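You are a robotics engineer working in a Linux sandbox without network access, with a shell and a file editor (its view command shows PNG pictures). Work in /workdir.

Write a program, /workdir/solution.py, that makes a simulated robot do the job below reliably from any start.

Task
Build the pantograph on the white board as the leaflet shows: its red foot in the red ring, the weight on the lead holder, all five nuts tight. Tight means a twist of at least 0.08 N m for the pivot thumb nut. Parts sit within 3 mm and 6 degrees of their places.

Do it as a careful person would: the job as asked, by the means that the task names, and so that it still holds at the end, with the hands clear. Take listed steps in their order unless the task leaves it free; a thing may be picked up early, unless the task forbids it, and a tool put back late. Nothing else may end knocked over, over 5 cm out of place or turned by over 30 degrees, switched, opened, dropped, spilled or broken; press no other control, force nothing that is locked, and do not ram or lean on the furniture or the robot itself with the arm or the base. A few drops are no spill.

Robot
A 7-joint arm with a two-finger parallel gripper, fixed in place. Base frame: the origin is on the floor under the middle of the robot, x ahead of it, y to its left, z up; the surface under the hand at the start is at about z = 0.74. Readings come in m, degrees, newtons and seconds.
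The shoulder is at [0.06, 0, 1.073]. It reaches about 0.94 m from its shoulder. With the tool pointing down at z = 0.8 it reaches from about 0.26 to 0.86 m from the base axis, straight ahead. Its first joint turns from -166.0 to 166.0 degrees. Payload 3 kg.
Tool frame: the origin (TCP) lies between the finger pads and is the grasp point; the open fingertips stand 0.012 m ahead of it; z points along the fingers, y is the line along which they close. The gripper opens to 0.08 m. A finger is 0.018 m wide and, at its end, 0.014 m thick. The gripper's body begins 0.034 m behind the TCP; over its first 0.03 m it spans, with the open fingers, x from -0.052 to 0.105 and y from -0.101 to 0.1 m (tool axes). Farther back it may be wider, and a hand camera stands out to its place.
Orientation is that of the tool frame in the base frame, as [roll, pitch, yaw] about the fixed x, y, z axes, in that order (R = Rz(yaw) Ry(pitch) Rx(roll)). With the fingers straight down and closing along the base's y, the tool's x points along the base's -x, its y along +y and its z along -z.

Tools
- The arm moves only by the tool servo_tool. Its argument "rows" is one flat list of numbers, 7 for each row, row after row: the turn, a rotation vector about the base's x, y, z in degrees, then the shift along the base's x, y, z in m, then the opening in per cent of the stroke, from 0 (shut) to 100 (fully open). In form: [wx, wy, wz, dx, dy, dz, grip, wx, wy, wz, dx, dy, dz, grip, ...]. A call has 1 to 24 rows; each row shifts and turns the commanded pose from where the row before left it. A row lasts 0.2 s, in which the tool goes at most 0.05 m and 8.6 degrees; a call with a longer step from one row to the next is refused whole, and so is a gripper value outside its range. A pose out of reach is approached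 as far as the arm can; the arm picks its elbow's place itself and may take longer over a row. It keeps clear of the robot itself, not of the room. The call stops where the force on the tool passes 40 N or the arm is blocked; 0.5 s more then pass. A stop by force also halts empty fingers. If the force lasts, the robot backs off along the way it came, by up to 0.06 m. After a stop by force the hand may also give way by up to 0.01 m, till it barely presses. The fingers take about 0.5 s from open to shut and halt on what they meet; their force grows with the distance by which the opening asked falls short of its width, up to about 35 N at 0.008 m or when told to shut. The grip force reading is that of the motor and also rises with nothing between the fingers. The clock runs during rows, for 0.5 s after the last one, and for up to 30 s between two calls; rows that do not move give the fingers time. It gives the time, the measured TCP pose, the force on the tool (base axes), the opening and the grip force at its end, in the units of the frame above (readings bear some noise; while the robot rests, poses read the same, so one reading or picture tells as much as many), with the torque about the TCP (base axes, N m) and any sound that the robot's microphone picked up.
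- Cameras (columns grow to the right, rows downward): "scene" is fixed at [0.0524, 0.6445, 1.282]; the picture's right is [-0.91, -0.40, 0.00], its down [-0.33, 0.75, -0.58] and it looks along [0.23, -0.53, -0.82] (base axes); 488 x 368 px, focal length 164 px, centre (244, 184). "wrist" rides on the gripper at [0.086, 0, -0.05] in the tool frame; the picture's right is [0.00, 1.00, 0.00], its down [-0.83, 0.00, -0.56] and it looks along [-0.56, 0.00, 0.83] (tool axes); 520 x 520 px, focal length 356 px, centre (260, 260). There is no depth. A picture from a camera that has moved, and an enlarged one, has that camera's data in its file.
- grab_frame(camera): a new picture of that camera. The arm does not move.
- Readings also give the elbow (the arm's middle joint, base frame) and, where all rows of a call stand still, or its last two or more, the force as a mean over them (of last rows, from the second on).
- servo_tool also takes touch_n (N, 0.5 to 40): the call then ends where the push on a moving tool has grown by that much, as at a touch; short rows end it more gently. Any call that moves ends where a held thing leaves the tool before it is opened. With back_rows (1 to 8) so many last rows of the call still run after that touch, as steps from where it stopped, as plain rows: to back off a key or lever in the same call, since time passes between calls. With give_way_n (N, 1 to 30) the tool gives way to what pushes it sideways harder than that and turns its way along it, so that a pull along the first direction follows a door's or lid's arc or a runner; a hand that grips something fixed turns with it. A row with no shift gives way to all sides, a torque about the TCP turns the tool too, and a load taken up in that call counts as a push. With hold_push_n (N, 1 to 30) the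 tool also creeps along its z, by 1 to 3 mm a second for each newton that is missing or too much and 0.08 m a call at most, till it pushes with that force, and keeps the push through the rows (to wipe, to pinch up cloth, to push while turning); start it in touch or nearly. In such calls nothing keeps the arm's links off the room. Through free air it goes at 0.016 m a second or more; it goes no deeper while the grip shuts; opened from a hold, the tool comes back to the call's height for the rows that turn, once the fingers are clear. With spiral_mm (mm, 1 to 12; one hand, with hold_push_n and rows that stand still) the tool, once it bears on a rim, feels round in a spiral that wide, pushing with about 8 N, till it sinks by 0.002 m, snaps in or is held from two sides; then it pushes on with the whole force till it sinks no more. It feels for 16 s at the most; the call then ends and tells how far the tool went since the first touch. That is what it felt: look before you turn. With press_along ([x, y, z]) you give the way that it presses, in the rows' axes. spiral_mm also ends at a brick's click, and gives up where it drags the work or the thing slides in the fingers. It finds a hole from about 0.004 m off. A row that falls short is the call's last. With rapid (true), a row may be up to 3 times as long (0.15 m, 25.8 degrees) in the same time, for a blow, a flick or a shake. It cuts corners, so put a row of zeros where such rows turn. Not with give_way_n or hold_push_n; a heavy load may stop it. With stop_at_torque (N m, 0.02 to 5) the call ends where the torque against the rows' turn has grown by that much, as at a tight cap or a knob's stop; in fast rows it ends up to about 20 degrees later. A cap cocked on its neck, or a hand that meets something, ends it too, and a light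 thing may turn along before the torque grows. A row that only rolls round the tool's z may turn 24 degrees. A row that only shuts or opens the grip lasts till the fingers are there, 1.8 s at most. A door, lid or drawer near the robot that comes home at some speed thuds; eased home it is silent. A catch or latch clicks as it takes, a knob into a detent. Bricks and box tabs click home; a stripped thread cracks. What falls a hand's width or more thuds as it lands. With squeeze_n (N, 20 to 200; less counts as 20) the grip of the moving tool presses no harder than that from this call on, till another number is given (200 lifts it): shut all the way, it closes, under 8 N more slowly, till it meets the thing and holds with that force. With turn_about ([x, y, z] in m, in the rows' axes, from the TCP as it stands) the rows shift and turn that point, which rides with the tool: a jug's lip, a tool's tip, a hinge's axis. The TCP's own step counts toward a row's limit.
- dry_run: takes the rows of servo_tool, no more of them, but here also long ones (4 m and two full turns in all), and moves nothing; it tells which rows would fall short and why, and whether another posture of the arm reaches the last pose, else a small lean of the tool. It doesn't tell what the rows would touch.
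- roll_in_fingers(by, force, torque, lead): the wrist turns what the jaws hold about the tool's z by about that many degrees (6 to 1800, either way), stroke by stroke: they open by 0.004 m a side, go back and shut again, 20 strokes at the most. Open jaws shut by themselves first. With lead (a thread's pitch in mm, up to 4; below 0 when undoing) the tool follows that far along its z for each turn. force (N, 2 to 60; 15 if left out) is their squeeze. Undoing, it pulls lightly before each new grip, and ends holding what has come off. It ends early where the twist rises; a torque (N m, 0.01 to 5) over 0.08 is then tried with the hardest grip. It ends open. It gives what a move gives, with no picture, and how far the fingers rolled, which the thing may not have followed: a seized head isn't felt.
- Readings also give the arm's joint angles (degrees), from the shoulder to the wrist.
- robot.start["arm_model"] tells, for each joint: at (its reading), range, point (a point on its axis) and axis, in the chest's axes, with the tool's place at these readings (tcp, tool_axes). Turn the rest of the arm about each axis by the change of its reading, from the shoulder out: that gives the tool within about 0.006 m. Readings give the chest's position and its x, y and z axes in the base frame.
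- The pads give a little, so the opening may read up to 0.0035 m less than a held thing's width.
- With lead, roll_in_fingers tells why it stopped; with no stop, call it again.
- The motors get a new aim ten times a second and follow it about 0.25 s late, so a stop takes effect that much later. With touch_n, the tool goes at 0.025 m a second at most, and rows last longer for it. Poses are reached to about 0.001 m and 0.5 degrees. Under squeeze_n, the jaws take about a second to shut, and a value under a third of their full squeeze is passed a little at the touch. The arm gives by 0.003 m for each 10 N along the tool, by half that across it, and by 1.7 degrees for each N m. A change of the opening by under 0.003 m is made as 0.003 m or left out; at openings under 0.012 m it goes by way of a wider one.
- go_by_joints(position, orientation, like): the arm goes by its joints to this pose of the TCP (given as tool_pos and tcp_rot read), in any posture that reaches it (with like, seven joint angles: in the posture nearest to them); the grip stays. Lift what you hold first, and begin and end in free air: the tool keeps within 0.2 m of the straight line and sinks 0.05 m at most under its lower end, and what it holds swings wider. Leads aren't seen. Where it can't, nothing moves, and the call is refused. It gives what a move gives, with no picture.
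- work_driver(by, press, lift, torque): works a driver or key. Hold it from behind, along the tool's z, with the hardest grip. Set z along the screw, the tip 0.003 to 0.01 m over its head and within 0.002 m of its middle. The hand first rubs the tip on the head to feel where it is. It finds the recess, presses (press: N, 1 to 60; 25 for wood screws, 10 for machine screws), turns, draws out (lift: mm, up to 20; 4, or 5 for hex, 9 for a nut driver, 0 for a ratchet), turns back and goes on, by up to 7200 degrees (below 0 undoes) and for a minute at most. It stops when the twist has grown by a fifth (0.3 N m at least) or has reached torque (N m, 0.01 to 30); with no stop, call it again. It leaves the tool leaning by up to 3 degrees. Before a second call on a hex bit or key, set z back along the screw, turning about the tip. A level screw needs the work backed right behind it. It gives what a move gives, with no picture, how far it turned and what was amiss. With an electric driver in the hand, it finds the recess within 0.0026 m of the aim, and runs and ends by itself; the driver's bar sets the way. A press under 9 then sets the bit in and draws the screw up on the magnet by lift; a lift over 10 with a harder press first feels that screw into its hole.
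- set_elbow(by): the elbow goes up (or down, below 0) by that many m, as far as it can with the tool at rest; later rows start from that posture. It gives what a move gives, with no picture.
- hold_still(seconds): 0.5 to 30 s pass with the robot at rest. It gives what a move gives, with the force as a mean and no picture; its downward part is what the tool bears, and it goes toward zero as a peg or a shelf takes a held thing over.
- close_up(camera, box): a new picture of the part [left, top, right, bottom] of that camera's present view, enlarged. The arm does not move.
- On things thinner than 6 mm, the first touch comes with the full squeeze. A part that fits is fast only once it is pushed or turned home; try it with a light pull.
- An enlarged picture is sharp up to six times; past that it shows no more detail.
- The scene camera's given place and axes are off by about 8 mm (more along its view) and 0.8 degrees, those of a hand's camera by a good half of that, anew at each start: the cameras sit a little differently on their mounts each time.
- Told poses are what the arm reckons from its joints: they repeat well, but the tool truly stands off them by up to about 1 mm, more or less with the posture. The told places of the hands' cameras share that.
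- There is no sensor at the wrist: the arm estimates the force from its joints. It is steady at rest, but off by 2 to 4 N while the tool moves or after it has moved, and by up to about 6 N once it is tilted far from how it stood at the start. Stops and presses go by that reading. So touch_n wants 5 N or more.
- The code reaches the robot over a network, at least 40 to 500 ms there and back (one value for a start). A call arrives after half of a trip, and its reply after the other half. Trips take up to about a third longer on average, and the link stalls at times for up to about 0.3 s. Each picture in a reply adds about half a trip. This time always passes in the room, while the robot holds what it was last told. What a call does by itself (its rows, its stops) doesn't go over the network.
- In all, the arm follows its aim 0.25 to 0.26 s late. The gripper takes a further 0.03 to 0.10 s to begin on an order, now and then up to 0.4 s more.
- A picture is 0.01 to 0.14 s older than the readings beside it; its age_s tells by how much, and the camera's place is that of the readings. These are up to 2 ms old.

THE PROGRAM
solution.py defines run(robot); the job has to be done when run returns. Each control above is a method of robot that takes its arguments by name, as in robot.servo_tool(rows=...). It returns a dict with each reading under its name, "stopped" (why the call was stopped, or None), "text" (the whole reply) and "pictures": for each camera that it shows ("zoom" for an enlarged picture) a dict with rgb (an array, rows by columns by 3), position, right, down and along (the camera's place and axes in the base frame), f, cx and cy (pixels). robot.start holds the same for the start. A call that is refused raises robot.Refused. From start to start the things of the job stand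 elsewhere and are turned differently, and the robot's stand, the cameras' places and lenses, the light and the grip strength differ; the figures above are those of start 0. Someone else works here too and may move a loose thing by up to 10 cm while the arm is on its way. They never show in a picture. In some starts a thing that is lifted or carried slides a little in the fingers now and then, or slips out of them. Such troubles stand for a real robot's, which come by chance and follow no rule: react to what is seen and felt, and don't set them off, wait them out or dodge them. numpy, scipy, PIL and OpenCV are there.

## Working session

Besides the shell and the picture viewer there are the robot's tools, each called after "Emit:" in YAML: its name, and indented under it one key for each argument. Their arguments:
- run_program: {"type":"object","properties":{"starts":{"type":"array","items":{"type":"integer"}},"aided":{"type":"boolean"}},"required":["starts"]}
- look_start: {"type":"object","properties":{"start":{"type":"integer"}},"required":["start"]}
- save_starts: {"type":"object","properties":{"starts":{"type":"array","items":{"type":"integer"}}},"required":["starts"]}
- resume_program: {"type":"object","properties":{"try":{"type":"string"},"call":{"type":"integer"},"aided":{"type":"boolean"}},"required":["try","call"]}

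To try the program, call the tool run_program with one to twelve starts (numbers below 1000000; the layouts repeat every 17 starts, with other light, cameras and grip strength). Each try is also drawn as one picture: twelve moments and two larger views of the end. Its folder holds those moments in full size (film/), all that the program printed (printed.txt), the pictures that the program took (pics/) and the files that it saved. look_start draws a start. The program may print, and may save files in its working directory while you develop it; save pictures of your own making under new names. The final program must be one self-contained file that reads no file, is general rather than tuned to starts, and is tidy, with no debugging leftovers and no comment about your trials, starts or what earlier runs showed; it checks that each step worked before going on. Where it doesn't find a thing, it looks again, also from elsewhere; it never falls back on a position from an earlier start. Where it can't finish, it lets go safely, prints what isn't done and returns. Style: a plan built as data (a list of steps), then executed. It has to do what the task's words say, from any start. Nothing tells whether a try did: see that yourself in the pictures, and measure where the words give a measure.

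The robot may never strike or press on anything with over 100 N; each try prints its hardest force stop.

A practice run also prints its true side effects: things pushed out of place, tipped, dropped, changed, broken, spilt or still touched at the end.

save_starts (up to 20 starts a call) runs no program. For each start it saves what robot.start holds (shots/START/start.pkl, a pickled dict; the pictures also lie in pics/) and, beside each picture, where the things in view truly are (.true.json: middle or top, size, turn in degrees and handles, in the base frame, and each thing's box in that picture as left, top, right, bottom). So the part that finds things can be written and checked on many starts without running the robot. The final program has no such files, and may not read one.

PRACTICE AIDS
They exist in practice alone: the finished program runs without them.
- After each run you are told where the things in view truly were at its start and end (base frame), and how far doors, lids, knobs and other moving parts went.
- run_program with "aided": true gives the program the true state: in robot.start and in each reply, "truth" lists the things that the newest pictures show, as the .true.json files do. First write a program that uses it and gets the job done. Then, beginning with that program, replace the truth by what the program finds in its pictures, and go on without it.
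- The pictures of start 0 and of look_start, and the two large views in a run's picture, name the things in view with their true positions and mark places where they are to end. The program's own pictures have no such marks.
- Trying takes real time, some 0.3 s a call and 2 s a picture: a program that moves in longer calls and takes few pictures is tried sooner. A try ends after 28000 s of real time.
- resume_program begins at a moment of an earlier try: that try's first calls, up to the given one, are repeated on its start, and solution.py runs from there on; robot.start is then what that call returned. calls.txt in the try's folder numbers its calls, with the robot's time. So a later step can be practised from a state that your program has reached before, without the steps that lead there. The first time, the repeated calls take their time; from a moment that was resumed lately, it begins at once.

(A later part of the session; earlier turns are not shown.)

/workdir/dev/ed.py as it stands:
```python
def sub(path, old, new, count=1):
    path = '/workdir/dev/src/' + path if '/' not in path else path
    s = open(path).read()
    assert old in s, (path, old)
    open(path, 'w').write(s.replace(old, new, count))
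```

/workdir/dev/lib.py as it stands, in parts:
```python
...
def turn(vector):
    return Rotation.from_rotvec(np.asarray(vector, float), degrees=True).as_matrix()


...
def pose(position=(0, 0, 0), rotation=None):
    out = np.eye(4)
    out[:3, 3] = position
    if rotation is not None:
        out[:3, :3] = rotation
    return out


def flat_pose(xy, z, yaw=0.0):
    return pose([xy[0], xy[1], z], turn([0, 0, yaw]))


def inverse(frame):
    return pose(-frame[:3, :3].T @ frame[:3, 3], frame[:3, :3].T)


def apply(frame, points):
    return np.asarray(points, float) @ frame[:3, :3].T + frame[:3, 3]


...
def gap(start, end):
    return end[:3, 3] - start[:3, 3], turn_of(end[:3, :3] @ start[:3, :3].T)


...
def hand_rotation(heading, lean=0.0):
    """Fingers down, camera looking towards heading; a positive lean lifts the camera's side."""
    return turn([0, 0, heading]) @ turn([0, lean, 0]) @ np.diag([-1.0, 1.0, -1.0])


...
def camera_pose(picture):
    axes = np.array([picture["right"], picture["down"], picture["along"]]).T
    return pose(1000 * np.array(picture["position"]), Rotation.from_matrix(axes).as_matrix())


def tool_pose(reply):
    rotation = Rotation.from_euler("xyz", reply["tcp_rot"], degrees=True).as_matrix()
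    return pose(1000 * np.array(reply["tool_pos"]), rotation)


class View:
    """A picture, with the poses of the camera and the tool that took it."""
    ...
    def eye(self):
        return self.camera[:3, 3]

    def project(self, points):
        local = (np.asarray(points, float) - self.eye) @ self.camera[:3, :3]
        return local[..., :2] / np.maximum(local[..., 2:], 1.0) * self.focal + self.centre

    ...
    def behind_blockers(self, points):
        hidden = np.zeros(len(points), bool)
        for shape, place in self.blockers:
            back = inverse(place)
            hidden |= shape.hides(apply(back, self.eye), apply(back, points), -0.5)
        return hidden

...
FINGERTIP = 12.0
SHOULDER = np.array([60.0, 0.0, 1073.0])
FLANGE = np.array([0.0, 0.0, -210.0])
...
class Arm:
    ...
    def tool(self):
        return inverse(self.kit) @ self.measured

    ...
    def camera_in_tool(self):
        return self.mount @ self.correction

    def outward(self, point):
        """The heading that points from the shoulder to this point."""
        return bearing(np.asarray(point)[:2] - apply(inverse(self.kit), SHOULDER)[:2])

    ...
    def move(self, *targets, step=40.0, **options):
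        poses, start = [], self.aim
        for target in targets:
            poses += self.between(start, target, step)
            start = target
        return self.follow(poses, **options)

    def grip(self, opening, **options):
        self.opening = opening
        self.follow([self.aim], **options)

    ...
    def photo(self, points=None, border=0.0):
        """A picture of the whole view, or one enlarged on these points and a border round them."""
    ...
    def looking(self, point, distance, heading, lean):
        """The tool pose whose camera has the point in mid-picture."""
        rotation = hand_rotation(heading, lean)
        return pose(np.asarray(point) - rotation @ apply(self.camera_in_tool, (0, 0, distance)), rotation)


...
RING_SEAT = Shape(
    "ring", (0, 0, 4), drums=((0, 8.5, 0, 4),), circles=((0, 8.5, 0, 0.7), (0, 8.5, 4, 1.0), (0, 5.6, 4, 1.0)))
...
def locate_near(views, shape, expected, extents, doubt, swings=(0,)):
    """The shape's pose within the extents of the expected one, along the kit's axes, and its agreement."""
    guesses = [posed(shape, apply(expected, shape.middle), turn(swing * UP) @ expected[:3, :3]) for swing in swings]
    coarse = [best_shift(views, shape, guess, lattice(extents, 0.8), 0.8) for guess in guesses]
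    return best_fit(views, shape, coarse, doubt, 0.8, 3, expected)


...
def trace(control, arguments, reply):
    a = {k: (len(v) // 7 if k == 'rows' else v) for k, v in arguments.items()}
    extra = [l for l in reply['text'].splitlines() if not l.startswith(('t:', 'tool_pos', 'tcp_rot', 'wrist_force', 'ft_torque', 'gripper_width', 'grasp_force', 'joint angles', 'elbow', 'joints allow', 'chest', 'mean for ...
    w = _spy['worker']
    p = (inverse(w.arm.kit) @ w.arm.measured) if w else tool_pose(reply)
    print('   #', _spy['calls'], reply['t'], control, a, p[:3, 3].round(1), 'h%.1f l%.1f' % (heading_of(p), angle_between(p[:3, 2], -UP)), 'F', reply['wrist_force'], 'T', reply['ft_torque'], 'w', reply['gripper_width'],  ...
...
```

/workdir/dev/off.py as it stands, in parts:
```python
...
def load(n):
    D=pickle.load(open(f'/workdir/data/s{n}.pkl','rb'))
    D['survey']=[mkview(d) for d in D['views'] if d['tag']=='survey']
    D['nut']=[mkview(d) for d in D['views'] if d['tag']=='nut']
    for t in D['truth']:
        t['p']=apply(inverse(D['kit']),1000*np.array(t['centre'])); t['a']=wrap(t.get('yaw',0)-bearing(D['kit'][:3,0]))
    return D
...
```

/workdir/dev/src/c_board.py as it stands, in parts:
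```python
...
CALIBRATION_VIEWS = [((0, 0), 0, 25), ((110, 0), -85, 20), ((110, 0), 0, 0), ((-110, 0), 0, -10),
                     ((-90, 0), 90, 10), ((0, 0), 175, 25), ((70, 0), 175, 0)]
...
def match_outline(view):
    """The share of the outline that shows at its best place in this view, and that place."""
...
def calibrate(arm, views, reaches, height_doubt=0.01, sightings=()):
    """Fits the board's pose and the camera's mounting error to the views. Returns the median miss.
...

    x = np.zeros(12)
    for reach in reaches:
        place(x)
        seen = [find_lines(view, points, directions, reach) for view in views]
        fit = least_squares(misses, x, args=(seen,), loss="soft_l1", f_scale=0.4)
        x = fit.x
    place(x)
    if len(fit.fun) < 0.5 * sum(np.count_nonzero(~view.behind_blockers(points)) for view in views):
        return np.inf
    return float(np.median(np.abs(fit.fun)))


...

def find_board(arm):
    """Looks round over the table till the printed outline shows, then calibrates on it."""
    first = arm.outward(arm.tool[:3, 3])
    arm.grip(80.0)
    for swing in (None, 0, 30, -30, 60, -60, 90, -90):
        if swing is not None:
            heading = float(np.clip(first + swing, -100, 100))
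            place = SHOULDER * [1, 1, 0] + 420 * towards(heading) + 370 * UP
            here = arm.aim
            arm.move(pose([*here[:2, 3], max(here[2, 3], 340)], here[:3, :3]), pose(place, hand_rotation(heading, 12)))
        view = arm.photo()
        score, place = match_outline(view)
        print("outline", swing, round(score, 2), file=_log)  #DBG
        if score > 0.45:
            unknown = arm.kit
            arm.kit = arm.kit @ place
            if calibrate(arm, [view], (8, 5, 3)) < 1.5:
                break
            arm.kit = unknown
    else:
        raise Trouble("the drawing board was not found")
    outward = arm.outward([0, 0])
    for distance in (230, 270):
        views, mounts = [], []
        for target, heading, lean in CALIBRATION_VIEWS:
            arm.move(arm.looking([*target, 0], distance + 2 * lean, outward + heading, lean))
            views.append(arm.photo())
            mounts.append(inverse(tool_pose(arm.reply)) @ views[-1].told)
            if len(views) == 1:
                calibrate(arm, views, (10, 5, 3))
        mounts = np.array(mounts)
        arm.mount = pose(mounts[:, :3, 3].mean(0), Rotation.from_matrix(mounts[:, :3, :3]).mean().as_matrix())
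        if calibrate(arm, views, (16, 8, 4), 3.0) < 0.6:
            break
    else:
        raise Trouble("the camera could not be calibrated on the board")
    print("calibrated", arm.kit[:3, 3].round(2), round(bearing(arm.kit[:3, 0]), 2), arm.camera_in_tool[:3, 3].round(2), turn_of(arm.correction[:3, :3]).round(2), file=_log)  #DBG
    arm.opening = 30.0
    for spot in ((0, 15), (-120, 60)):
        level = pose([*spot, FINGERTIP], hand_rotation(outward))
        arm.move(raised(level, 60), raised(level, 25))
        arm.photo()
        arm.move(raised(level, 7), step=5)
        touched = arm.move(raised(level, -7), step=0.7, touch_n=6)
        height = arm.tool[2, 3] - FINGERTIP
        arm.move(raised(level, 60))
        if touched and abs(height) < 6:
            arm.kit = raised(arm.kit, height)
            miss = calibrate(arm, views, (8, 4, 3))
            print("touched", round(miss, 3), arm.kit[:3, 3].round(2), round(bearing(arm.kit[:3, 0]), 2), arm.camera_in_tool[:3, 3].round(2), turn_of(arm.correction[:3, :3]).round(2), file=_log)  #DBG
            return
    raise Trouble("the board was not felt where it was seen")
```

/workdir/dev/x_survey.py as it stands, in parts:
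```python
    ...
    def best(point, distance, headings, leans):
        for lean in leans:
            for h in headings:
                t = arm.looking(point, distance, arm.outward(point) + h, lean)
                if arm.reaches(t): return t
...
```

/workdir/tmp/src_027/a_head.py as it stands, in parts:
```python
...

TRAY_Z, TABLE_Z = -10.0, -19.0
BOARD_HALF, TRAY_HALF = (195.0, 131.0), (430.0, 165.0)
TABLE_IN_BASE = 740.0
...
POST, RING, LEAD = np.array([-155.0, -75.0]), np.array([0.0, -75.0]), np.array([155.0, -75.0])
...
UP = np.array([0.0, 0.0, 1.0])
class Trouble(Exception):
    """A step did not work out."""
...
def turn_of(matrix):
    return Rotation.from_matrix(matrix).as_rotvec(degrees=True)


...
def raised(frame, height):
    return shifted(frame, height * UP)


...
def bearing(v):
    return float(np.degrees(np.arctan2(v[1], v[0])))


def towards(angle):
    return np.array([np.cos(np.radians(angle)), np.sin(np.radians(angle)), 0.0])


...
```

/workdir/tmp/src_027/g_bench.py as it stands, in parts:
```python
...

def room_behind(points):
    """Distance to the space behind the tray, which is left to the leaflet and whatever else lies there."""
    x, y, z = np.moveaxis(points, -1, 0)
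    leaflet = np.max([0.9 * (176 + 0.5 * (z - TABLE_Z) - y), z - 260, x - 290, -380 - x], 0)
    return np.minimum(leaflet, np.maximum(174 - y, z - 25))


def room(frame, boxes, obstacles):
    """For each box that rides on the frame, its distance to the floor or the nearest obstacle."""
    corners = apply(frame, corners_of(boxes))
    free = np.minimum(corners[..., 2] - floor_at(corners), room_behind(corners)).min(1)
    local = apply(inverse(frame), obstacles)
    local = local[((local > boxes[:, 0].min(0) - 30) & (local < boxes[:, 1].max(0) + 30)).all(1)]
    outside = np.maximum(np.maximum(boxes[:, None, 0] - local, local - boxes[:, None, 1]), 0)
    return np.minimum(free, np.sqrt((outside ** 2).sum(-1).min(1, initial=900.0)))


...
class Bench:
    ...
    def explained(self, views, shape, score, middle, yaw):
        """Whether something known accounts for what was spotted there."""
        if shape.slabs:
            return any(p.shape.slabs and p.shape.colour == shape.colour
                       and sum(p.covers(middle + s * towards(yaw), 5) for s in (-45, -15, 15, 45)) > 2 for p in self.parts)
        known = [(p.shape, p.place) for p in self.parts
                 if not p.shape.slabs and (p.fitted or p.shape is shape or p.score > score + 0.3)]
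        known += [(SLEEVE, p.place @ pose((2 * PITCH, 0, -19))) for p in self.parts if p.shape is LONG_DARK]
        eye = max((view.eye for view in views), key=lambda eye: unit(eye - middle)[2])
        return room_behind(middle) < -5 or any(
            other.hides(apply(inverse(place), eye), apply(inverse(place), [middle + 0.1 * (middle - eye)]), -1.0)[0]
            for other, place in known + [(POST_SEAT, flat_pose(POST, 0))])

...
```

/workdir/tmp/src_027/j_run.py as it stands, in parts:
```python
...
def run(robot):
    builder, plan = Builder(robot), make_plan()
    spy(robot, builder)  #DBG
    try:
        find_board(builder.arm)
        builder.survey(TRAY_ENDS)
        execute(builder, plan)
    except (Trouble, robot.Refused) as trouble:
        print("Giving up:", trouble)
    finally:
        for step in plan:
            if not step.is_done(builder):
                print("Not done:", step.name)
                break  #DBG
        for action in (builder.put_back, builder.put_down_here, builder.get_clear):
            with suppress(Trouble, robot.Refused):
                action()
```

```bash
cd /workdir; cat > tmp/c5.py <<'EOF'
import sys,re,glob,pickle,os; sys.path.insert(0,'dev')
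from lib import *
np.set_printoptions(suppress=True, precision=0, linewidth=200)
for d in sorted(glob.glob('runs/027_*')):
    s=d.split('start')[1]
    st=pickle.load(open(f'shots/{s}/start.pkl','rb'))
    cam=1000*np.array(st['pictures']['scene']['position'])
    kit=None; best=[]
    for l in open(d+'/trace.txt'):
        if l.startswith('touched'):
            m=re.match(r'touched \S+ \[(.*?)\] (\S+)',l); kit=flat_pose([float(v) for v in m[1].split()[:2]],float(m[1].split()[2]),float(m[2]))
        m=re.match(r'   # (\d+) \S+ servo_tool \{.*?\} \[(.*?)\] h(\S+) l(\S+)',l)
        if m and kit is not None:
            p=[float(v) for v in m[2].split()]
            T=kit@pose(p,hand_rotation(float(m[3]),float(m[4])))
            fl=apply(T,FLANGE); along=T[:3,2]; r=fl-SHOULDER
            top=apply(T,(0,0,-330))
            best.append((np.linalg.norm(top-cam),m[1],p,m[3],m[4],fl-cam,top-cam,'leant' in l))
    best.sort(key=lambda e:e[0])
    print(s,cam)
    for b in best[:2]+[b for b in best if b[-1]][:2]: print('    ',round(b[0]),*b[1:])
EOF
python3 tmp/c5.py; python3 - <<'EOF'
import pickle
st=pickle.load(open('/workdir/shots/67/start.pkl','rb')); print(st['arm_model']); print(st['pictures']['scene']['along'])
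EOF
```

```text
51 [ 405. -641. 1448.]
     567 240 [414.9, -147.6, 230.4] -38.1 28.1 [ 234.  541. -273.] [ 241.  485. -168.] False
     567 150 [413.9, -147.6, 229.0] -38.3 28.2 [ 233.  541. -275.] [ 240.  485. -169.] False
54 [ 223.  645. 1282.]
     22 72 [-394.5, -110.9, 225.5] 85.9 28.0 [ -33.  -18. -113.] [10. 18. -7.] False
     85 168 [-319.9, -135.5, 208.7] 82.1 29.9 [  12.  -90. -133.] [ 59. -54. -29.] False
55 [ 402. -491. 1446.]
     549 486 [342.8, -171.7, 55.9] 39.4 0.1 [  86.  452. -420.] [  87.  452. -300.] False
     550 484 [342.5, -171.2, 56.2] 39.2 0.2 [  87.  452. -420.] [  87.  452. -300.] False
56 [ 397. -491. 1286.]
     525 27 [332.3, -97.3, 236.4] -24.1 28.2 [ 208.  526. -105.] [228. 473.   1.] False
     549 678 [338.9, -196.6, 85.7] -128.3 29.9 [   3.  531. -258.] [ -56.  524. -154.] False
57 [ 402.  646. 1441.]
     181 25 [-307.6, 84.3, 234.6] 66.2 27.6 [  40.   -8. -262.] [  92.   12. -155.] False
     181 27 [-308.8, -75.0, 233.7] 71.8 27.8 [ -77. -111. -263.] [ -27.  -86. -157.] False
58 [ 398. -492. 1444.]
     578 27 [333.8, -96.8, 234.9] -26.1 28.1 [ 275.  525. -265.] [ 294.  471. -160.] False
     626 785 [387.8, -132.0, 94.1] -128.9 30.3 [ 151.  544. -410.] [  91.  538. -307.] False
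59 [ 399. -490. 1287.]
     533 31 [336.0, -98.9, 228.8] -30.4 28.0 [ 303.  483. -114.] [317. 428.  -8.] False
     561 252 [342.6, -75.5, 154.3] -28.1 30.0 [ 330.  489. -192.] [347. 432. -88.] False
60 [ 223. -493. 1444.]
     511 1188 [409.0, -144.6, 231.3] -45.2 27.8 [ 401.  328. -267.] [ 401.  272. -161.] False
     511 1051 [408.0, -143.7, 231.1] -45.1 28.1 [ 401.  328. -268.] [ 401.  272. -162.] False
61 [ 222. -491. 1286.]
     403 580 [365.2, -264.0, 10.4] -95.9 50.1 [ 268.  234. -381.] [ 197.  176. -304.] False
     437 590 [374.4, -180.0, 51.1] -95.4 49.5 [ 336.  287. -339.] [ 266.  229. -261.] False
63 [ 219.  648. 1280.]
     65 36 [-288.2, -27.8, 149.6] 34.9 0.3 [ -39.  -32. -162.] [-38. -32. -42.] False
     68 38 [-289.9, -28.4, 146.9] 34.9 0.3 [ -41.  -32. -164.] [-40. -32. -44.] False
66 [ 221.  643. 1283.]
     26 25 [-327.9, -72.4, 225.7] -240.3 28.0 [  -5.  -77. -112.] [ 10. -23.  -6.] False
     26 408 [-327.3, -73.7, 225.6] -240.5 28.2 [  -5.  -78. -113.] [ 10. -23.  -7.] False
67 [ 221.  644. 1282.]
     30 29 [-328.3, -78.1, 228.3] -240.5 27.9 [  -8.  -83. -110.] [  7. -29.  -4.] False
     96 67 [-420.3, -125.7, 148.0] 89.3 29.9 [ -58.  -73. -194.] [-15. -31. -90.] False
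     234 301 [-463.8, 93.9, 103.4] -155.3 30.3 [-108.   77. -239.] [-164.   98. -135.] True
     241 298 [-462.6, 89.5, 92.4] -157.5 30.2 [-108.   77. -250.] [-164.  100. -146.] True
{'at': [8.14, -42.87, -9.78, 157.82, -7.37, 64.93, 4.11], 'range': [[-164.0, 164.0], [-99.0, 99.0], [-164.0, 164.0], [6.0, 174.0], [-164.0, 164.0], [-33.0, 179.0], [-209.0, 119.0]], 'point': [[0.06, 0.0, 0.0], [0.06, 0.0, 0.0], [-0.1528, -0.0305, 0.2316], [-0.0919, -0.0359, 0.2869], [0.2902, -0.0192, 0.1975], [0.2902, -0.0192, 0.1975], [0.3778, -0.013, 0.0903]], 'axis': [[0.0, 0.0, 1.0], [-0.1417, 0.9899, 0.0], [-0.6735, -0.0964, 0.7329], [-0.0164, 0.9932, 0.1156], [0.9026, 0.0644, -0.4256], [-0.0714, 0.9974, -0.0005], [-0.0021, -0.0007, -1.0]], 'slides': [False, False, False, False, False, False, False], 'tcp': [0.3776, -0.013, -0.0097], 'tool_axes': [[-1.0, 0.0003, 0.0021], [0.0003, 1.0, -0.0007], [-0.0021, -0.0007, -1.0]]}
[ 0.1283 -0.62   -0.774 ]
```

```bash
cd /workdir; ls runs/027_start67/film | head -30; grep -n "leant" runs/027_start67/trace.txt | cut -c1-130; grep -n "leant" runs/027_start67/trace.txt | sed 's/.* q /q /' | cut -c1-250; cat runs/027_start67/printed.txt | head -20
```

```text
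00_0s.png
01_28s.png
02_48s.png
03_90s.png
04_108s.png
05_139s.png
06_164s.png
07_207s.png
08_245s.png
09_310s.png
10_365s.png
11_446s.png
276:   # 287 423.0 servo_tool {'rows': 9} [-468.6   82.1   80.9] h-151.7 l29.8 F [0.3, -0.2, 0.9] T [-0.1, 0.13, -0.19] w 0.0798 0
281:   # 290 426.0 servo_tool {'rows': 4} [-481.5   86.2  103.3] h-150.8 l29.7 F [1.9, -0.9, 0.1] T [0.06, 0.03, -0.16] w 0.0798 0
284:   # 291 426.8 servo_tool {'rows': 1} [-481.6   86.4  103.3] h-150.8 l29.7 F [1.9, -0.8, 0.2] T [0.05, 0.04, -0.17] w 0.0798 0
285:   # 292 427.6 servo_tool {'rows': 3} [-482.2   87.9  102.9] h-150.4 l29.7 F [1.7, -1.1, 0.0] T [0.02, 0.05, -0.19] w 0.0798 0
288:   # 293 428.4 servo_tool {'rows': 1} [-482.2   87.9  102.9] h-150.4 l29.7 F [1.7, -1.2, -0.1] T [0.03, 0.04, -0.19] w 0.0798 
289:   # 294 432.4 servo_tool {'rows': 17} [-15.9  18.8 227.4] h-235.3 l29.8 F [2.2, -0.8, -0.1] T [-0.08, 0.11, -0.31] w 0.0798 0
296:   # 298 439.3 servo_tool {'rows': 19} [-462.6   89.5   92.4] h-157.5 l30.2 F [0.8, -0.8, -0.5] T [-0.16, 0.06, -0.22] w 0.079
301:   # 301 443.0 servo_tool {'rows': 4} [-463.8   93.9  103.4] h-155.3 l30.3 F [1.3, 0.0, -0.4] T [-0.15, 0.04, -0.31] w 0.0798 
305:   # 303 444.8 servo_tool {'rows': 4} [-477.4   95.7   97.5] h-153.7 l30.1 F [1.4, -0.4, 0.6] T [-0.05, -0.02, -0.27] w 0.0798
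307:   # 304 445.8 servo_tool {'rows': 2} [-477.8   94.9  102.9] h-153.7 l30.0 F [2.4, 0.4, -0.6] T [-0.12, 0.14, -0.33] w 0.0798 
q 74 14 -54 the wrist leant on something, up to 32 N | stops so far: 1 | stopped in row 8: the arm was blocked; the commanded pose is now the measured one
q 74 15 -56 the wrist leant on something, up to 29 N | stops so far: 2 | stopped in row 3: the arm was blocked (hand on something outside); the commanded pose is now the measured one
q 74 15 -56 the wrist leant on something, up to 8 N | stops so far: 2
q 74 15 -56 the wrist leant on something, up to 28 N | stops so far: 3 | stopped in row 2: the arm was blocked; the commanded pose is now the measured one
q 74 15 -56 the wrist leant on something, up to 12 N | stops so far: 3
q 43 0 -30 the wrist leant on something, up to 12 N | stops so far: 3
q 73 16 -52 the wrist leant on something, up to 31 N | stops so far: 4 | stopped in row 18: the arm was blocked; the commanded pose is now the measured one
q 72 16 -54 the wrist leant on something, up to 29 N | stops so far: 5 | stopped in row 3: the arm was blocked; the commanded pose is now the measured one
q 74 16 -55 the wrist leant on something, up to 18 N | stops so far: 6 | stopped in row 3: the arm was blocked (hand on something outside); the commanded pose is now the measured one
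q 73 16 -55 the wrist leant on something, up to 18 N | stops so far: 7 | stopped in row 2: the arm was blocked; the commanded pose is now the measured one
washer on the top stud: the washer did not go onto the stud
washer on the top stud: the washer is not seated
washer on the top stud: the washer is not seated
washer on the top stud: the washer is not seated
washer on the top stud: the hand did not get there: stopped in row 8: the arm was blocked; the commanded pose is now the measured one
washer on the top stud: the hand did not get there: stopped in row 3: the arm was blocked (hand on something outside); the commanded pose is now the measured one
washer on the top stud: the hand did not get there: stopped in row 2: the arm was blocked; the commanded pose is now the measured one
washer on the top stud: the hand did not get there: stopped in row 18: the arm was blocked; the commanded pose is now the measured one
washer on the top stud: the hand did not get there: stopped in row 3: the arm was blocked; the commanded pose is now the measured one
washer on the top stud: the hand did not get there: stopped in row 3: the arm was blocked (hand on something outside); the commanded pose is now the measured one
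Giving up: 10 attempts failed
Not done: washer on the top stud
```

View /workdir/runs/027_start67/film.png

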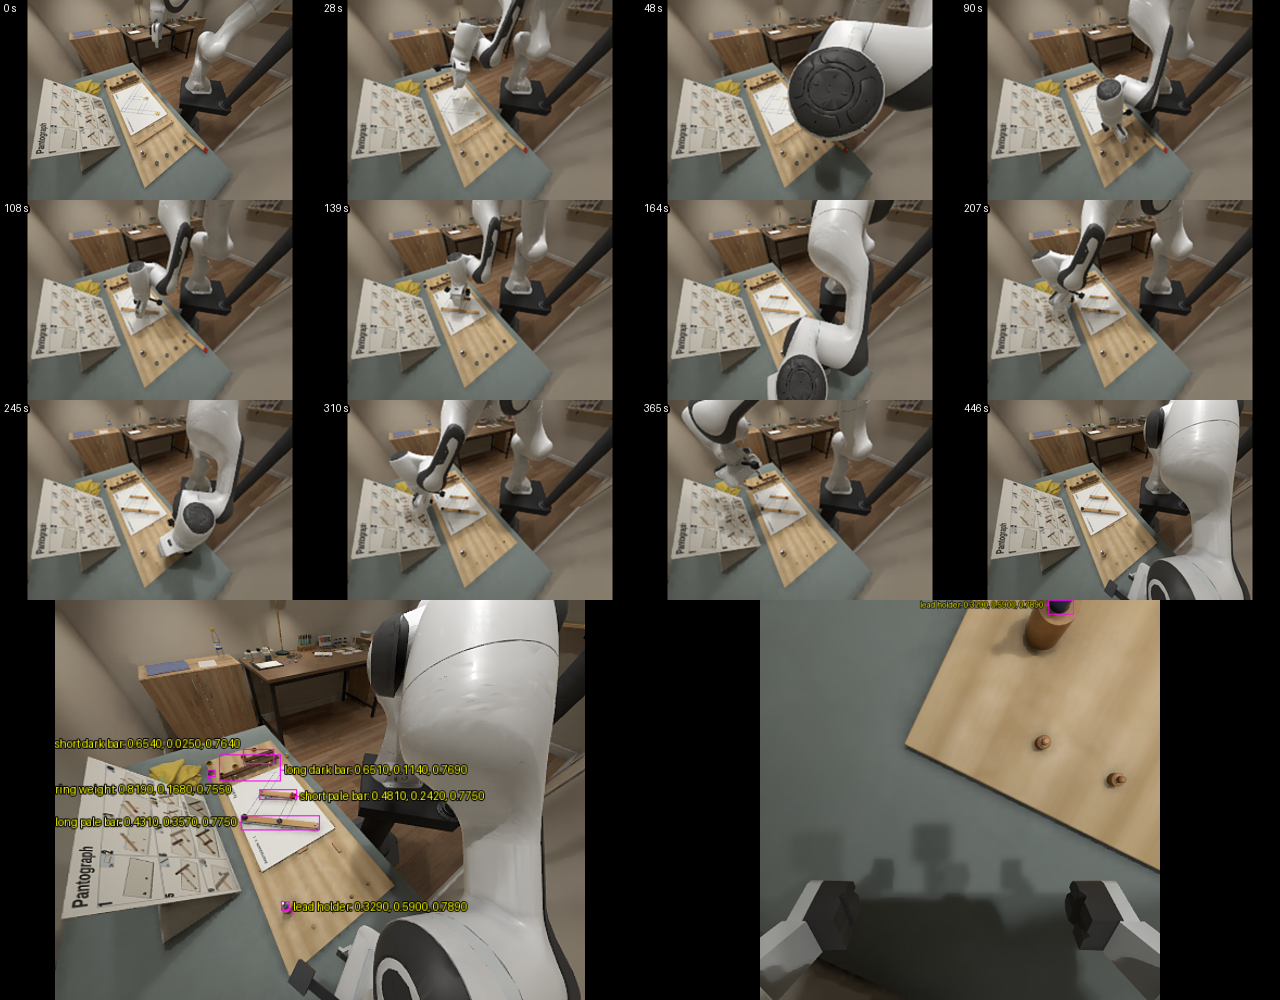

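```bash
cd /workdir; cat > tmp/c6.py <<'EOF'
import sys,re,glob,pickle,os; sys.path.insert(0,'dev')
from lib import *
np.set_printoptions(suppress=True, precision=0, linewidth=200)
st=pickle.load(open('shots/67/start.pkl','rb')); M=st['arm_model']
def fk(q):
    T=np.eye(4); pts=[]
    for a,p,ax,v in zip(M['at'],M['point'],M['axis'],q):
        p=1000*np.array(p); pts.append(apply(T,p)+[0,0,1073])
        T=T@pose(p,turn((v-a)*np.array(ax)))@pose(-p)
    return pose([0,0,1073])@T@pose(1000*np.array(M['tcp']),np.array(M['tool_axes']).T),pts
def ik(T,q1,q3,q7):
    def f(q):
        s,t=gap(fk(q)[0],T); return np.r_[s,3*t,q[0]-q1,q[2]-q3,q[6]-q7]
    r=least_squares(f,[q1,20,q3,110,0,60,q7]); return r.x,np.abs(r.fun).max()
def seg(p,a,b):
    t=np.clip((p-a)@(b-a)/((b-a)@(b-a)),0,1); return np.linalg.norm(a+t*(b-a)-p),t
if __name__=='__main__':
  kit=flat_pose((473.7,288.7),758.75,-45.13); cam=1000*np.array(st['pictures']['scene']['position'])
  for p,h,q in (((-468.6,82.1,80.9),-151.7,(74,14,-54)),((-482.2,87.9,102.9),-150.4,(74,15,-56)),((-463.8,93.9,103.4),-155.3,(72,16,-54)),((-328.3,-78.1,228.3),-240.5,None)):
    if q is None: continue
    for l in (30,-30):
        x,e=ik(kit@pose(p,hand_rotation(h,l)),*q); P=fk(x)[1]
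        print(l,x,round(e,1),'elbow',P[3],'wrist',P[5],'j7',P[6],'cam',cam,seg(cam,P[3],P[5]))
EOF
python3 tmp/c6.py; ls runs/027_start67/pics | tail -8
```

```text
30 [ 74.  47.  14.  84. -45.  65. -54.] 0.4 elbow [ 120.  281. 1229.] wrist [ 125.  628. 1045.] j7 [154. 693. 926.] cam [ 221.  644. 1282.] (np.float64(237.90265499624044), np.float64(0.7560518281485241))
-30 [ 56.  46.  22.  90.  12.  49. -95.] 41.4 elbow [ 193.  250. 1236.] wrist [ 246.  584. 1037.] j7 [239. 674. 931.] cam [ 221.  644. 1282.] (np.float64(241.87416965651542), np.float64(0.8023228141319915))
30 [ 74.  47.  15.  81. -45.  67. -56.] 0.3 elbow [ 117.  281. 1229.] wrist [ 118.  639. 1066.] j7 [148. 706. 948.] cam [ 221.  644. 1282.] (np.float64(224.53557848844505), np.float64(0.7828544670425707))
-30 [ 57.  46.  22.  86.  13.  53. -96.] 39.6 elbow [ 188.  253. 1236.] wrist [ 245.  598. 1058.] j7 [235. 688. 953.] cam [ 221.  644. 1282.] (np.float64(220.96091613415444), np.float64(0.8334101746930351))
30 [ 72.  47.  16.  81. -44.  69. -53.] 0.7 elbow [ 126.  280. 1229.] wrist [ 134.  638. 1068.] j7 [166. 701. 949.] cam [ 221.  644. 1282.] (np.float64(217.0017269795582), np.float64(0.7945653119279971))
-30 [ 54.  45.  23.  89.  13.  50. -93.] 38.8 elbow [ 195.  243. 1244.] wrist [ 256.  583. 1057.] j7 [251. 676. 953.] cam [ 221.  644. 1282.] (np.float64(228.28412111824358), np.float64(0.8447326370302102))
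318_wrist.json
318_wrist.png
320_wrist.json
320_wrist.png
332_wrist.json
332_wrist.png
333_zoom.json
333_zoom.png
```

```bash
cd /workdir; python3 - <<'EOF'
import cv2,pickle,numpy as np
ims=[]
for s in (67,61,57,51):
    st=pickle.load(open(f'shots/{s}/start.pkl','rb')); im=st['pictures']['scene']['rgb']
    ims.append(cv2.resize((255*(np.asarray(im)/255.)**0.7).astype('u1'),None,fx=1.4,fy=1.4,interpolation=cv2.INTER_CUBIC))
h=min(i.shape[0] for i in ims); w=min(i.shape[1] for i in ims); ims=[i[:h,:w] for i in ims]
cv2.imwrite('tmp/v.png',np.vstack([np.hstack(ims[:2]),np.hstack(ims[2:])])[...,::-1])
EOF
```

```text
(no output)
```

View /workdir/tmp/v.png

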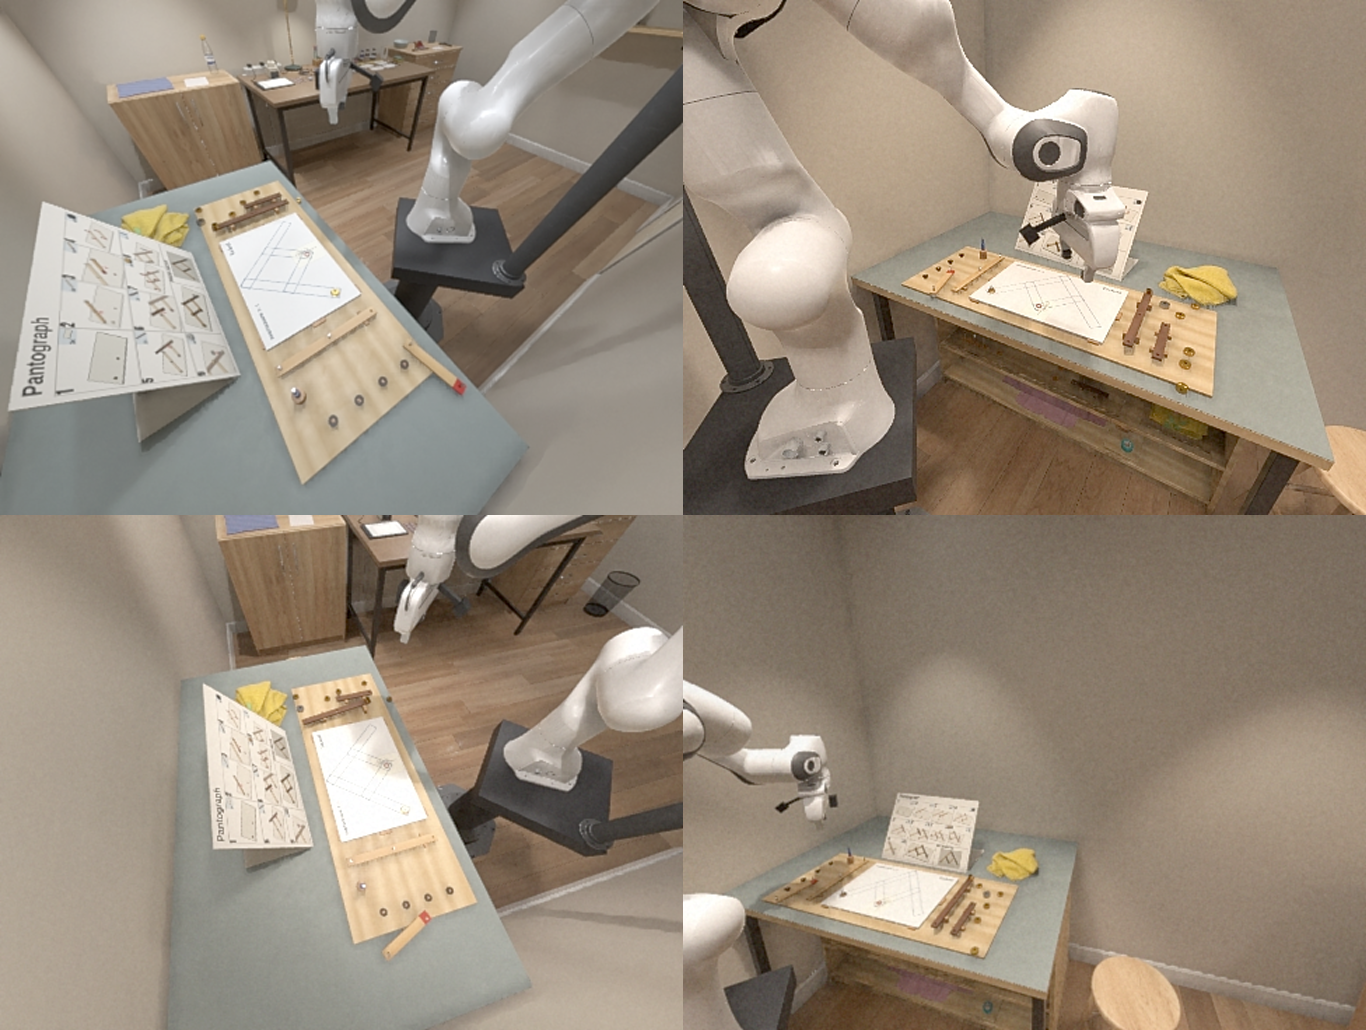

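```bash
cd /workdir; cat > tmp/c7.py <<'EOF'
import sys,re,glob,pickle,os,json; sys.path.insert(0,'dev')
from lib import *
np.set_printoptions(suppress=True, precision=0, linewidth=200)
ims=[]
for s in (67,57,61,51,54,63):
    st=pickle.load(open(f'shots/{s}/start.pkl','rb')); pic=st['pictures']['scene']
    l=[l for l in open(f'runs/027_start{s}/trace.txt') if l.startswith('touched')][0]
    m=re.match(r'touched \S+ \[(.*?)\] (\S+)',l); kit=flat_pose([float(v) for v in m[1].split()[:2]],float(m[1].split()[2]),float(m[2]))
    v=View(pic,inverse(kit)@camera_pose(pic),np.eye(4))
    im=cv2.resize((255*(np.asarray(pic['rgb'])/255.)**0.7).astype('u1'),None,fx=1.3,fy=1.3,interpolation=cv2.INTER_CUBIC)
    def line(a,b,c):
        P=np.linspace(a,b,200); ok=(P-v.eye)@v.camera[:3,2]>50
        for p in (v.project(P[ok])+.5)*1.3: cv2.circle(im,tuple(p.round().astype(int).tolist()),0,c,-1)
    for x,c in ((-550,(255,0,0)),(-600,(0,255,0)),(-650,(0,0,255))):
        line((x,-205,-19),(x,450,-19),c); line((x,-1500,-759),(x,-205,-759),c)
    line((-600,-205,-19),(600,-205,-19),(255,255,0)); line((-600,500,-19),(600,500,-19),(255,255,0)); line((600,-205,-19),(600,500,-19),(255,255,0))
    ims.append(im); print(s,'shoulder in kit',apply(inverse(kit),SHOULDER))
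h=min(i.shape[0] for i in ims); w=min(i.shape[1] for i in ims); ims=[i[:h,:w] for i in ims]
cv2.imwrite('tmp/v.png',np.vstack([np.hstack(ims[k:k+2]) for k in (0,2,4)])[...,::-1])
EOF
python3 tmp/c7.py
```

```text
67 shoulder in kit [ -87. -497.  314.]
57 shoulder in kit [ -87. -547.  314.]
61 shoulder in kit [-138. -548.  314.]
51 shoulder in kit [  12. -547.  314.]
54 shoulder in kit [ -37. -548.  314.]
63 shoulder in kit [  63. -547.  314.]
```

View /workdir/tmp/v.png

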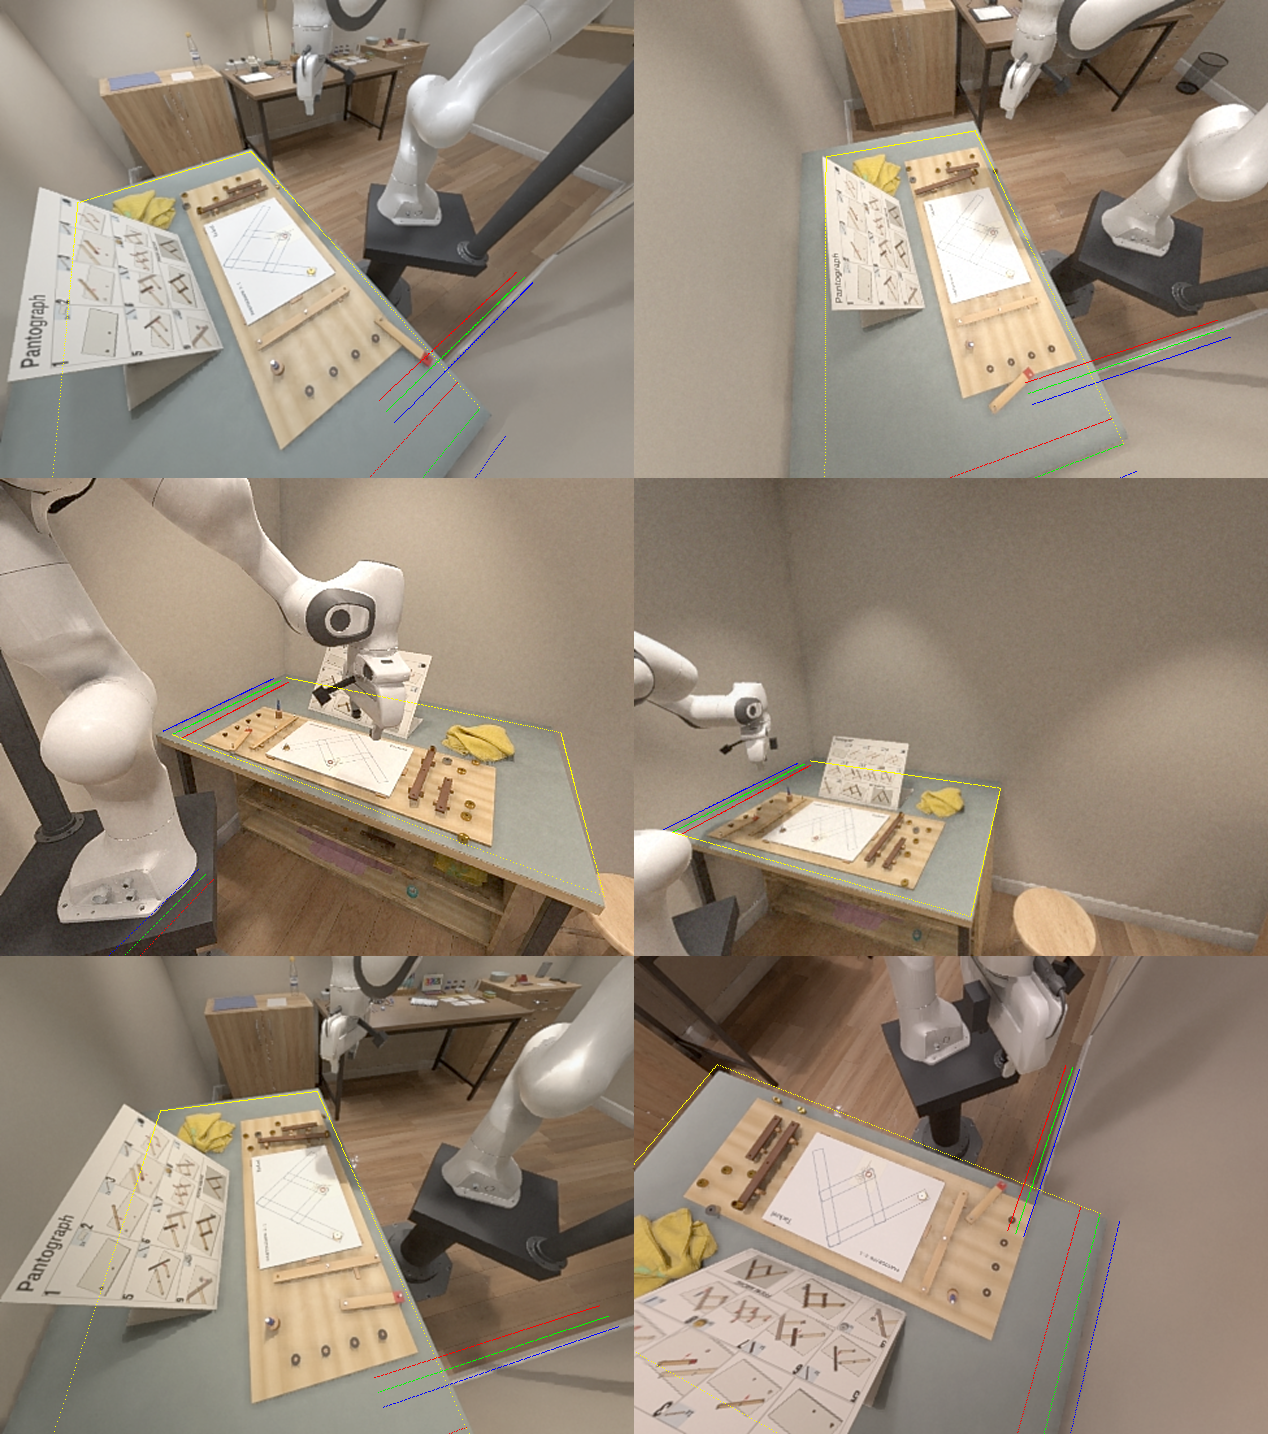

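```bash
cd /workdir
PYTHONPATH=dev python3 - <<'EOF'
from ed import sub
# ---- calibration
s=open('dev/src/c_board.py').read()
i=s.index('def find_board(arm):')
s=s[:i]+'''def find_board(arm):
    """Looks round over the table till the printed outline shows."""
    first = arm.outward(arm.tool[:3, 3])
    arm.grip(80.0)
    for swing in (None, 0, 30, -30, 60, -60, 90, -90):
        if swing is not None:
            heading = float(np.clip(first + swing, -100, 100))
            place = SHOULDER * [1, 1, 0] + 420 * towards(heading) + 370 * UP
            here = arm.aim
            arm.move(pose([*here[:2, 3], max(here[2, 3], 340)], here[:3, :3]), pose(place, hand_rotation(heading, 12)))
        view = arm.photo()
        score, place = match_outline(view)
        print("outline", swing, round(score, 2), file=_log)  #DBG
        if score > 0.45:
            unknown = arm.kit
            arm.kit = arm.kit @ place
            if calibrate(arm, [view], (8, 5, 3)) < 1.5:
                return
            arm.kit = unknown
    raise Trouble("the drawing board was not found")


def view_board(arm):
    """Calibrates on views of the outline from all round, and returns them."""
    for distance in (230, 270):
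        views, mounts = [], []
        for target, heading, lean in CALIBRATION_VIEWS:
            arm.move(arm.looking([*target, 0], distance + 2 * lean, arm.outward([0, 0]) + heading, lean))
            views.append(arm.photo())
            mounts.append(inverse(tool_pose(arm.reply)) @ views[-1].told)
            if len(views) == 1:
                calibrate(arm, views, (10, 5, 3))
        mounts = np.array(mounts)
        arm.mount = pose(mounts[:, :3, 3].mean(0), Rotation.from_matrix(mounts[:, :3, :3]).mean().as_matrix())
        if calibrate(arm, views, (16, 8, 4), 3.0) < 0.6:
            return views
    raise Trouble("the camera could not be calibrated on the board")


def feel_board(arm):
    """Sets the board's height by a light touch of the fingertips."""
    arm.opening = 30.0
    for spot in ((0, 15), (-120, 60)):
        level = pose([*spot, FINGERTIP], hand_rotation(arm.outward(spot)))
        arm.move(raised(level, 60), raised(level, 25))
        arm.photo()
        arm.move(raised(level, 7), step=5)
        touched = arm.move(raised(level, -7), step=0.7, touch_n=6)
        height = arm.tool[2, 3] - FINGERTIP
        arm.move(raised(level, 60))
        if touched and abs(height) < 6:
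            arm.kit = raised(arm.kit, height)
            return
    raise Trouble("the board was not felt where it was seen")


def sight_ring(arm):
    """Sightings of the ring from close above it, with the wrist rolled three ways."""
    arm.opening, sightings = 60.0, []
    for heading in (185, 50, -85):
        arm.move(pose([*RING, 32], hand_rotation(arm.outward(RING) + heading)))
        view = arm.photo([*RING, 4], 16)
        place, fit = locate_near([view], RING_SEAT, flat_pose(RING, 0), (5, 5, 0), [4, 4, 0.01, 0.01, 0.01, 0.01])
        if fit > 0.7:
            sightings.append((view, view.project(apply(place, RING_SEAT.middle))))
    arm.move(raised(arm.aim, 50))
    return sightings


def measure_board(arm):
    """Finds the board, and ties the camera, the fingers and the kit's frame together."""
    find_board(arm)
    views = view_board(arm)
    feel_board(arm)
    calibrate(arm, views, (8, 4))
    if calibrate(arm, views, (4, 3), sightings=sight_ring(arm)) > 0.8:
        raise Trouble("the camera could not be calibrated on the ring")
    print("touched", 0, arm.kit[:3, 3].round(2), round(bearing(arm.kit[:3, 0]), 2), arm.camera_in_tool[:3, 3].round(2), turn_of(arm.correction[:3, :3]).round(2), file=_log)  #DBG


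'''
open('dev/src/c_board.py','w').write(s)
sub('c_board.py','''    if len(fit.fun) < 0.5 * sum(np.count_nonzero(~view.behind_blockers(points)) for view in views):
        return np.inf
    return float(np.median(np.abs(fit.fun)))
''','''    count = sum(np.count_nonzero(ok) for ok, _, _ in seen)
    if count < 0.45 * sum(np.count_nonzero(~view.behind_blockers(points)) for view in views):
        return np.inf
    return float(np.median(np.abs(fit.fun[:count])))
''')
sub('j_run.py','        find_board(builder.arm)\n','        measure_board(builder.arm)\n')
# ---- wall
sub('g_bench.py','''def room_behind(points):
    """Distance to the space behind the tray, which is left to the leaflet and whatever else lies there."""
    x, y, z = np.moveaxis(points, -1, 0)
    leaflet = np.max([0.9 * (176 + 0.5 * (z - TABLE_Z) - y), z - 260, x - 290, -380 - x], 0)
    return np.minimum(leaflet, np.maximum(174 - y, z - 25))
''','''def room_around(points):
    """Distance to the wall and to the space behind the tray, which is left to the leaflet and whatever lies there."""
    x, y, z = np.moveaxis(points, -1, 0)
    leaflet = np.max([0.9 * (176 + 0.5 * (z - TABLE_Z) - y), z - 260, x - 290, -380 - x], 0)
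    return np.min([leaflet, np.maximum(174 - y, z - 25), x - WALL_X], 0)
''')
sub('g_bench.py','room_behind(corners)','room_around(corners)')
sub('g_bench.py','room_behind(middle)','room_around(middle)')
sub('a_head.py','TRAY_Z, TABLE_Z = -10.0, -19.0\n','TRAY_Z, TABLE_Z, WALL_X = -10.0, -19.0, -590.0\n')
EOF
cat dev/off.py | head -60; ls runs/027_start51 | head -5;  ls runs/027_start*/r*.pkl | wc -l
```

```text
import sys; sys.path.insert(0,'/workdir/dev')
from lib import *
def mkview(d):
    v=View(dict(rgb=d['rgb'],f=d['f'],cx=d['c'][0]+.5,cy=d['c'][1]+.5,position=[0,0,0],right=[1,0,0],down=[0,1,0],along=[0,0,1]),d['camera'],d['tool']); v.opening=d['opening']; return v
def load(n):
    D=pickle.load(open(f'/workdir/data/s{n}.pkl','rb'))
    D['survey']=[mkview(d) for d in D['views'] if d['tag']=='survey']
    D['nut']=[mkview(d) for d in D['views'] if d['tag']=='nut']
    for t in D['truth']:
        t['p']=apply(inverse(D['kit']),1000*np.array(t['centre'])); t['a']=wrap(t.get('yaw',0)-bearing(D['kit'][:3,0]))
    return D
def save(ims,cols,name='/workdir/tmp/a.png',scale=1):
    h=max(i.shape[0] for i in ims);w=max(i.shape[1] for i in ims);rows=(len(ims)+cols-1)//cols
    M=np.zeros((rows*h,cols*w,3),np.uint8)
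    for k,i in enumerate(ims):
        if i.ndim==2: i=np.dstack([i]*3)
        M[k//cols*h:k//cols*h+i.shape[0],k%cols*w:k%cols*w+i.shape[1]]=np.clip(i,0,255)
    if scale!=1: M=cv2.resize(M,None,fx=scale,fy=scale,interpolation=cv2.INTER_AREA)
    cv2.imwrite(name,M[...,::-1])
SH={s.name:s for s in list(globals().values()) if isinstance(s,Shape)}
def rec(path):
    R=pickle.load(open(path,'rb')); V=[]
    for d in R['views']:
        d=dict(d); d['rgb']=cv2.imdecode(d['rgb'],1); v=mkview(d); v.blockers=[(SH[a],b) for a,b in d['blockers']]; V.append(v)
    R['V']=V; R['S']=SH[R['shape']]
    return R
calls.txt
film
film.png
o001.jpg
o002.jpg
1645
```

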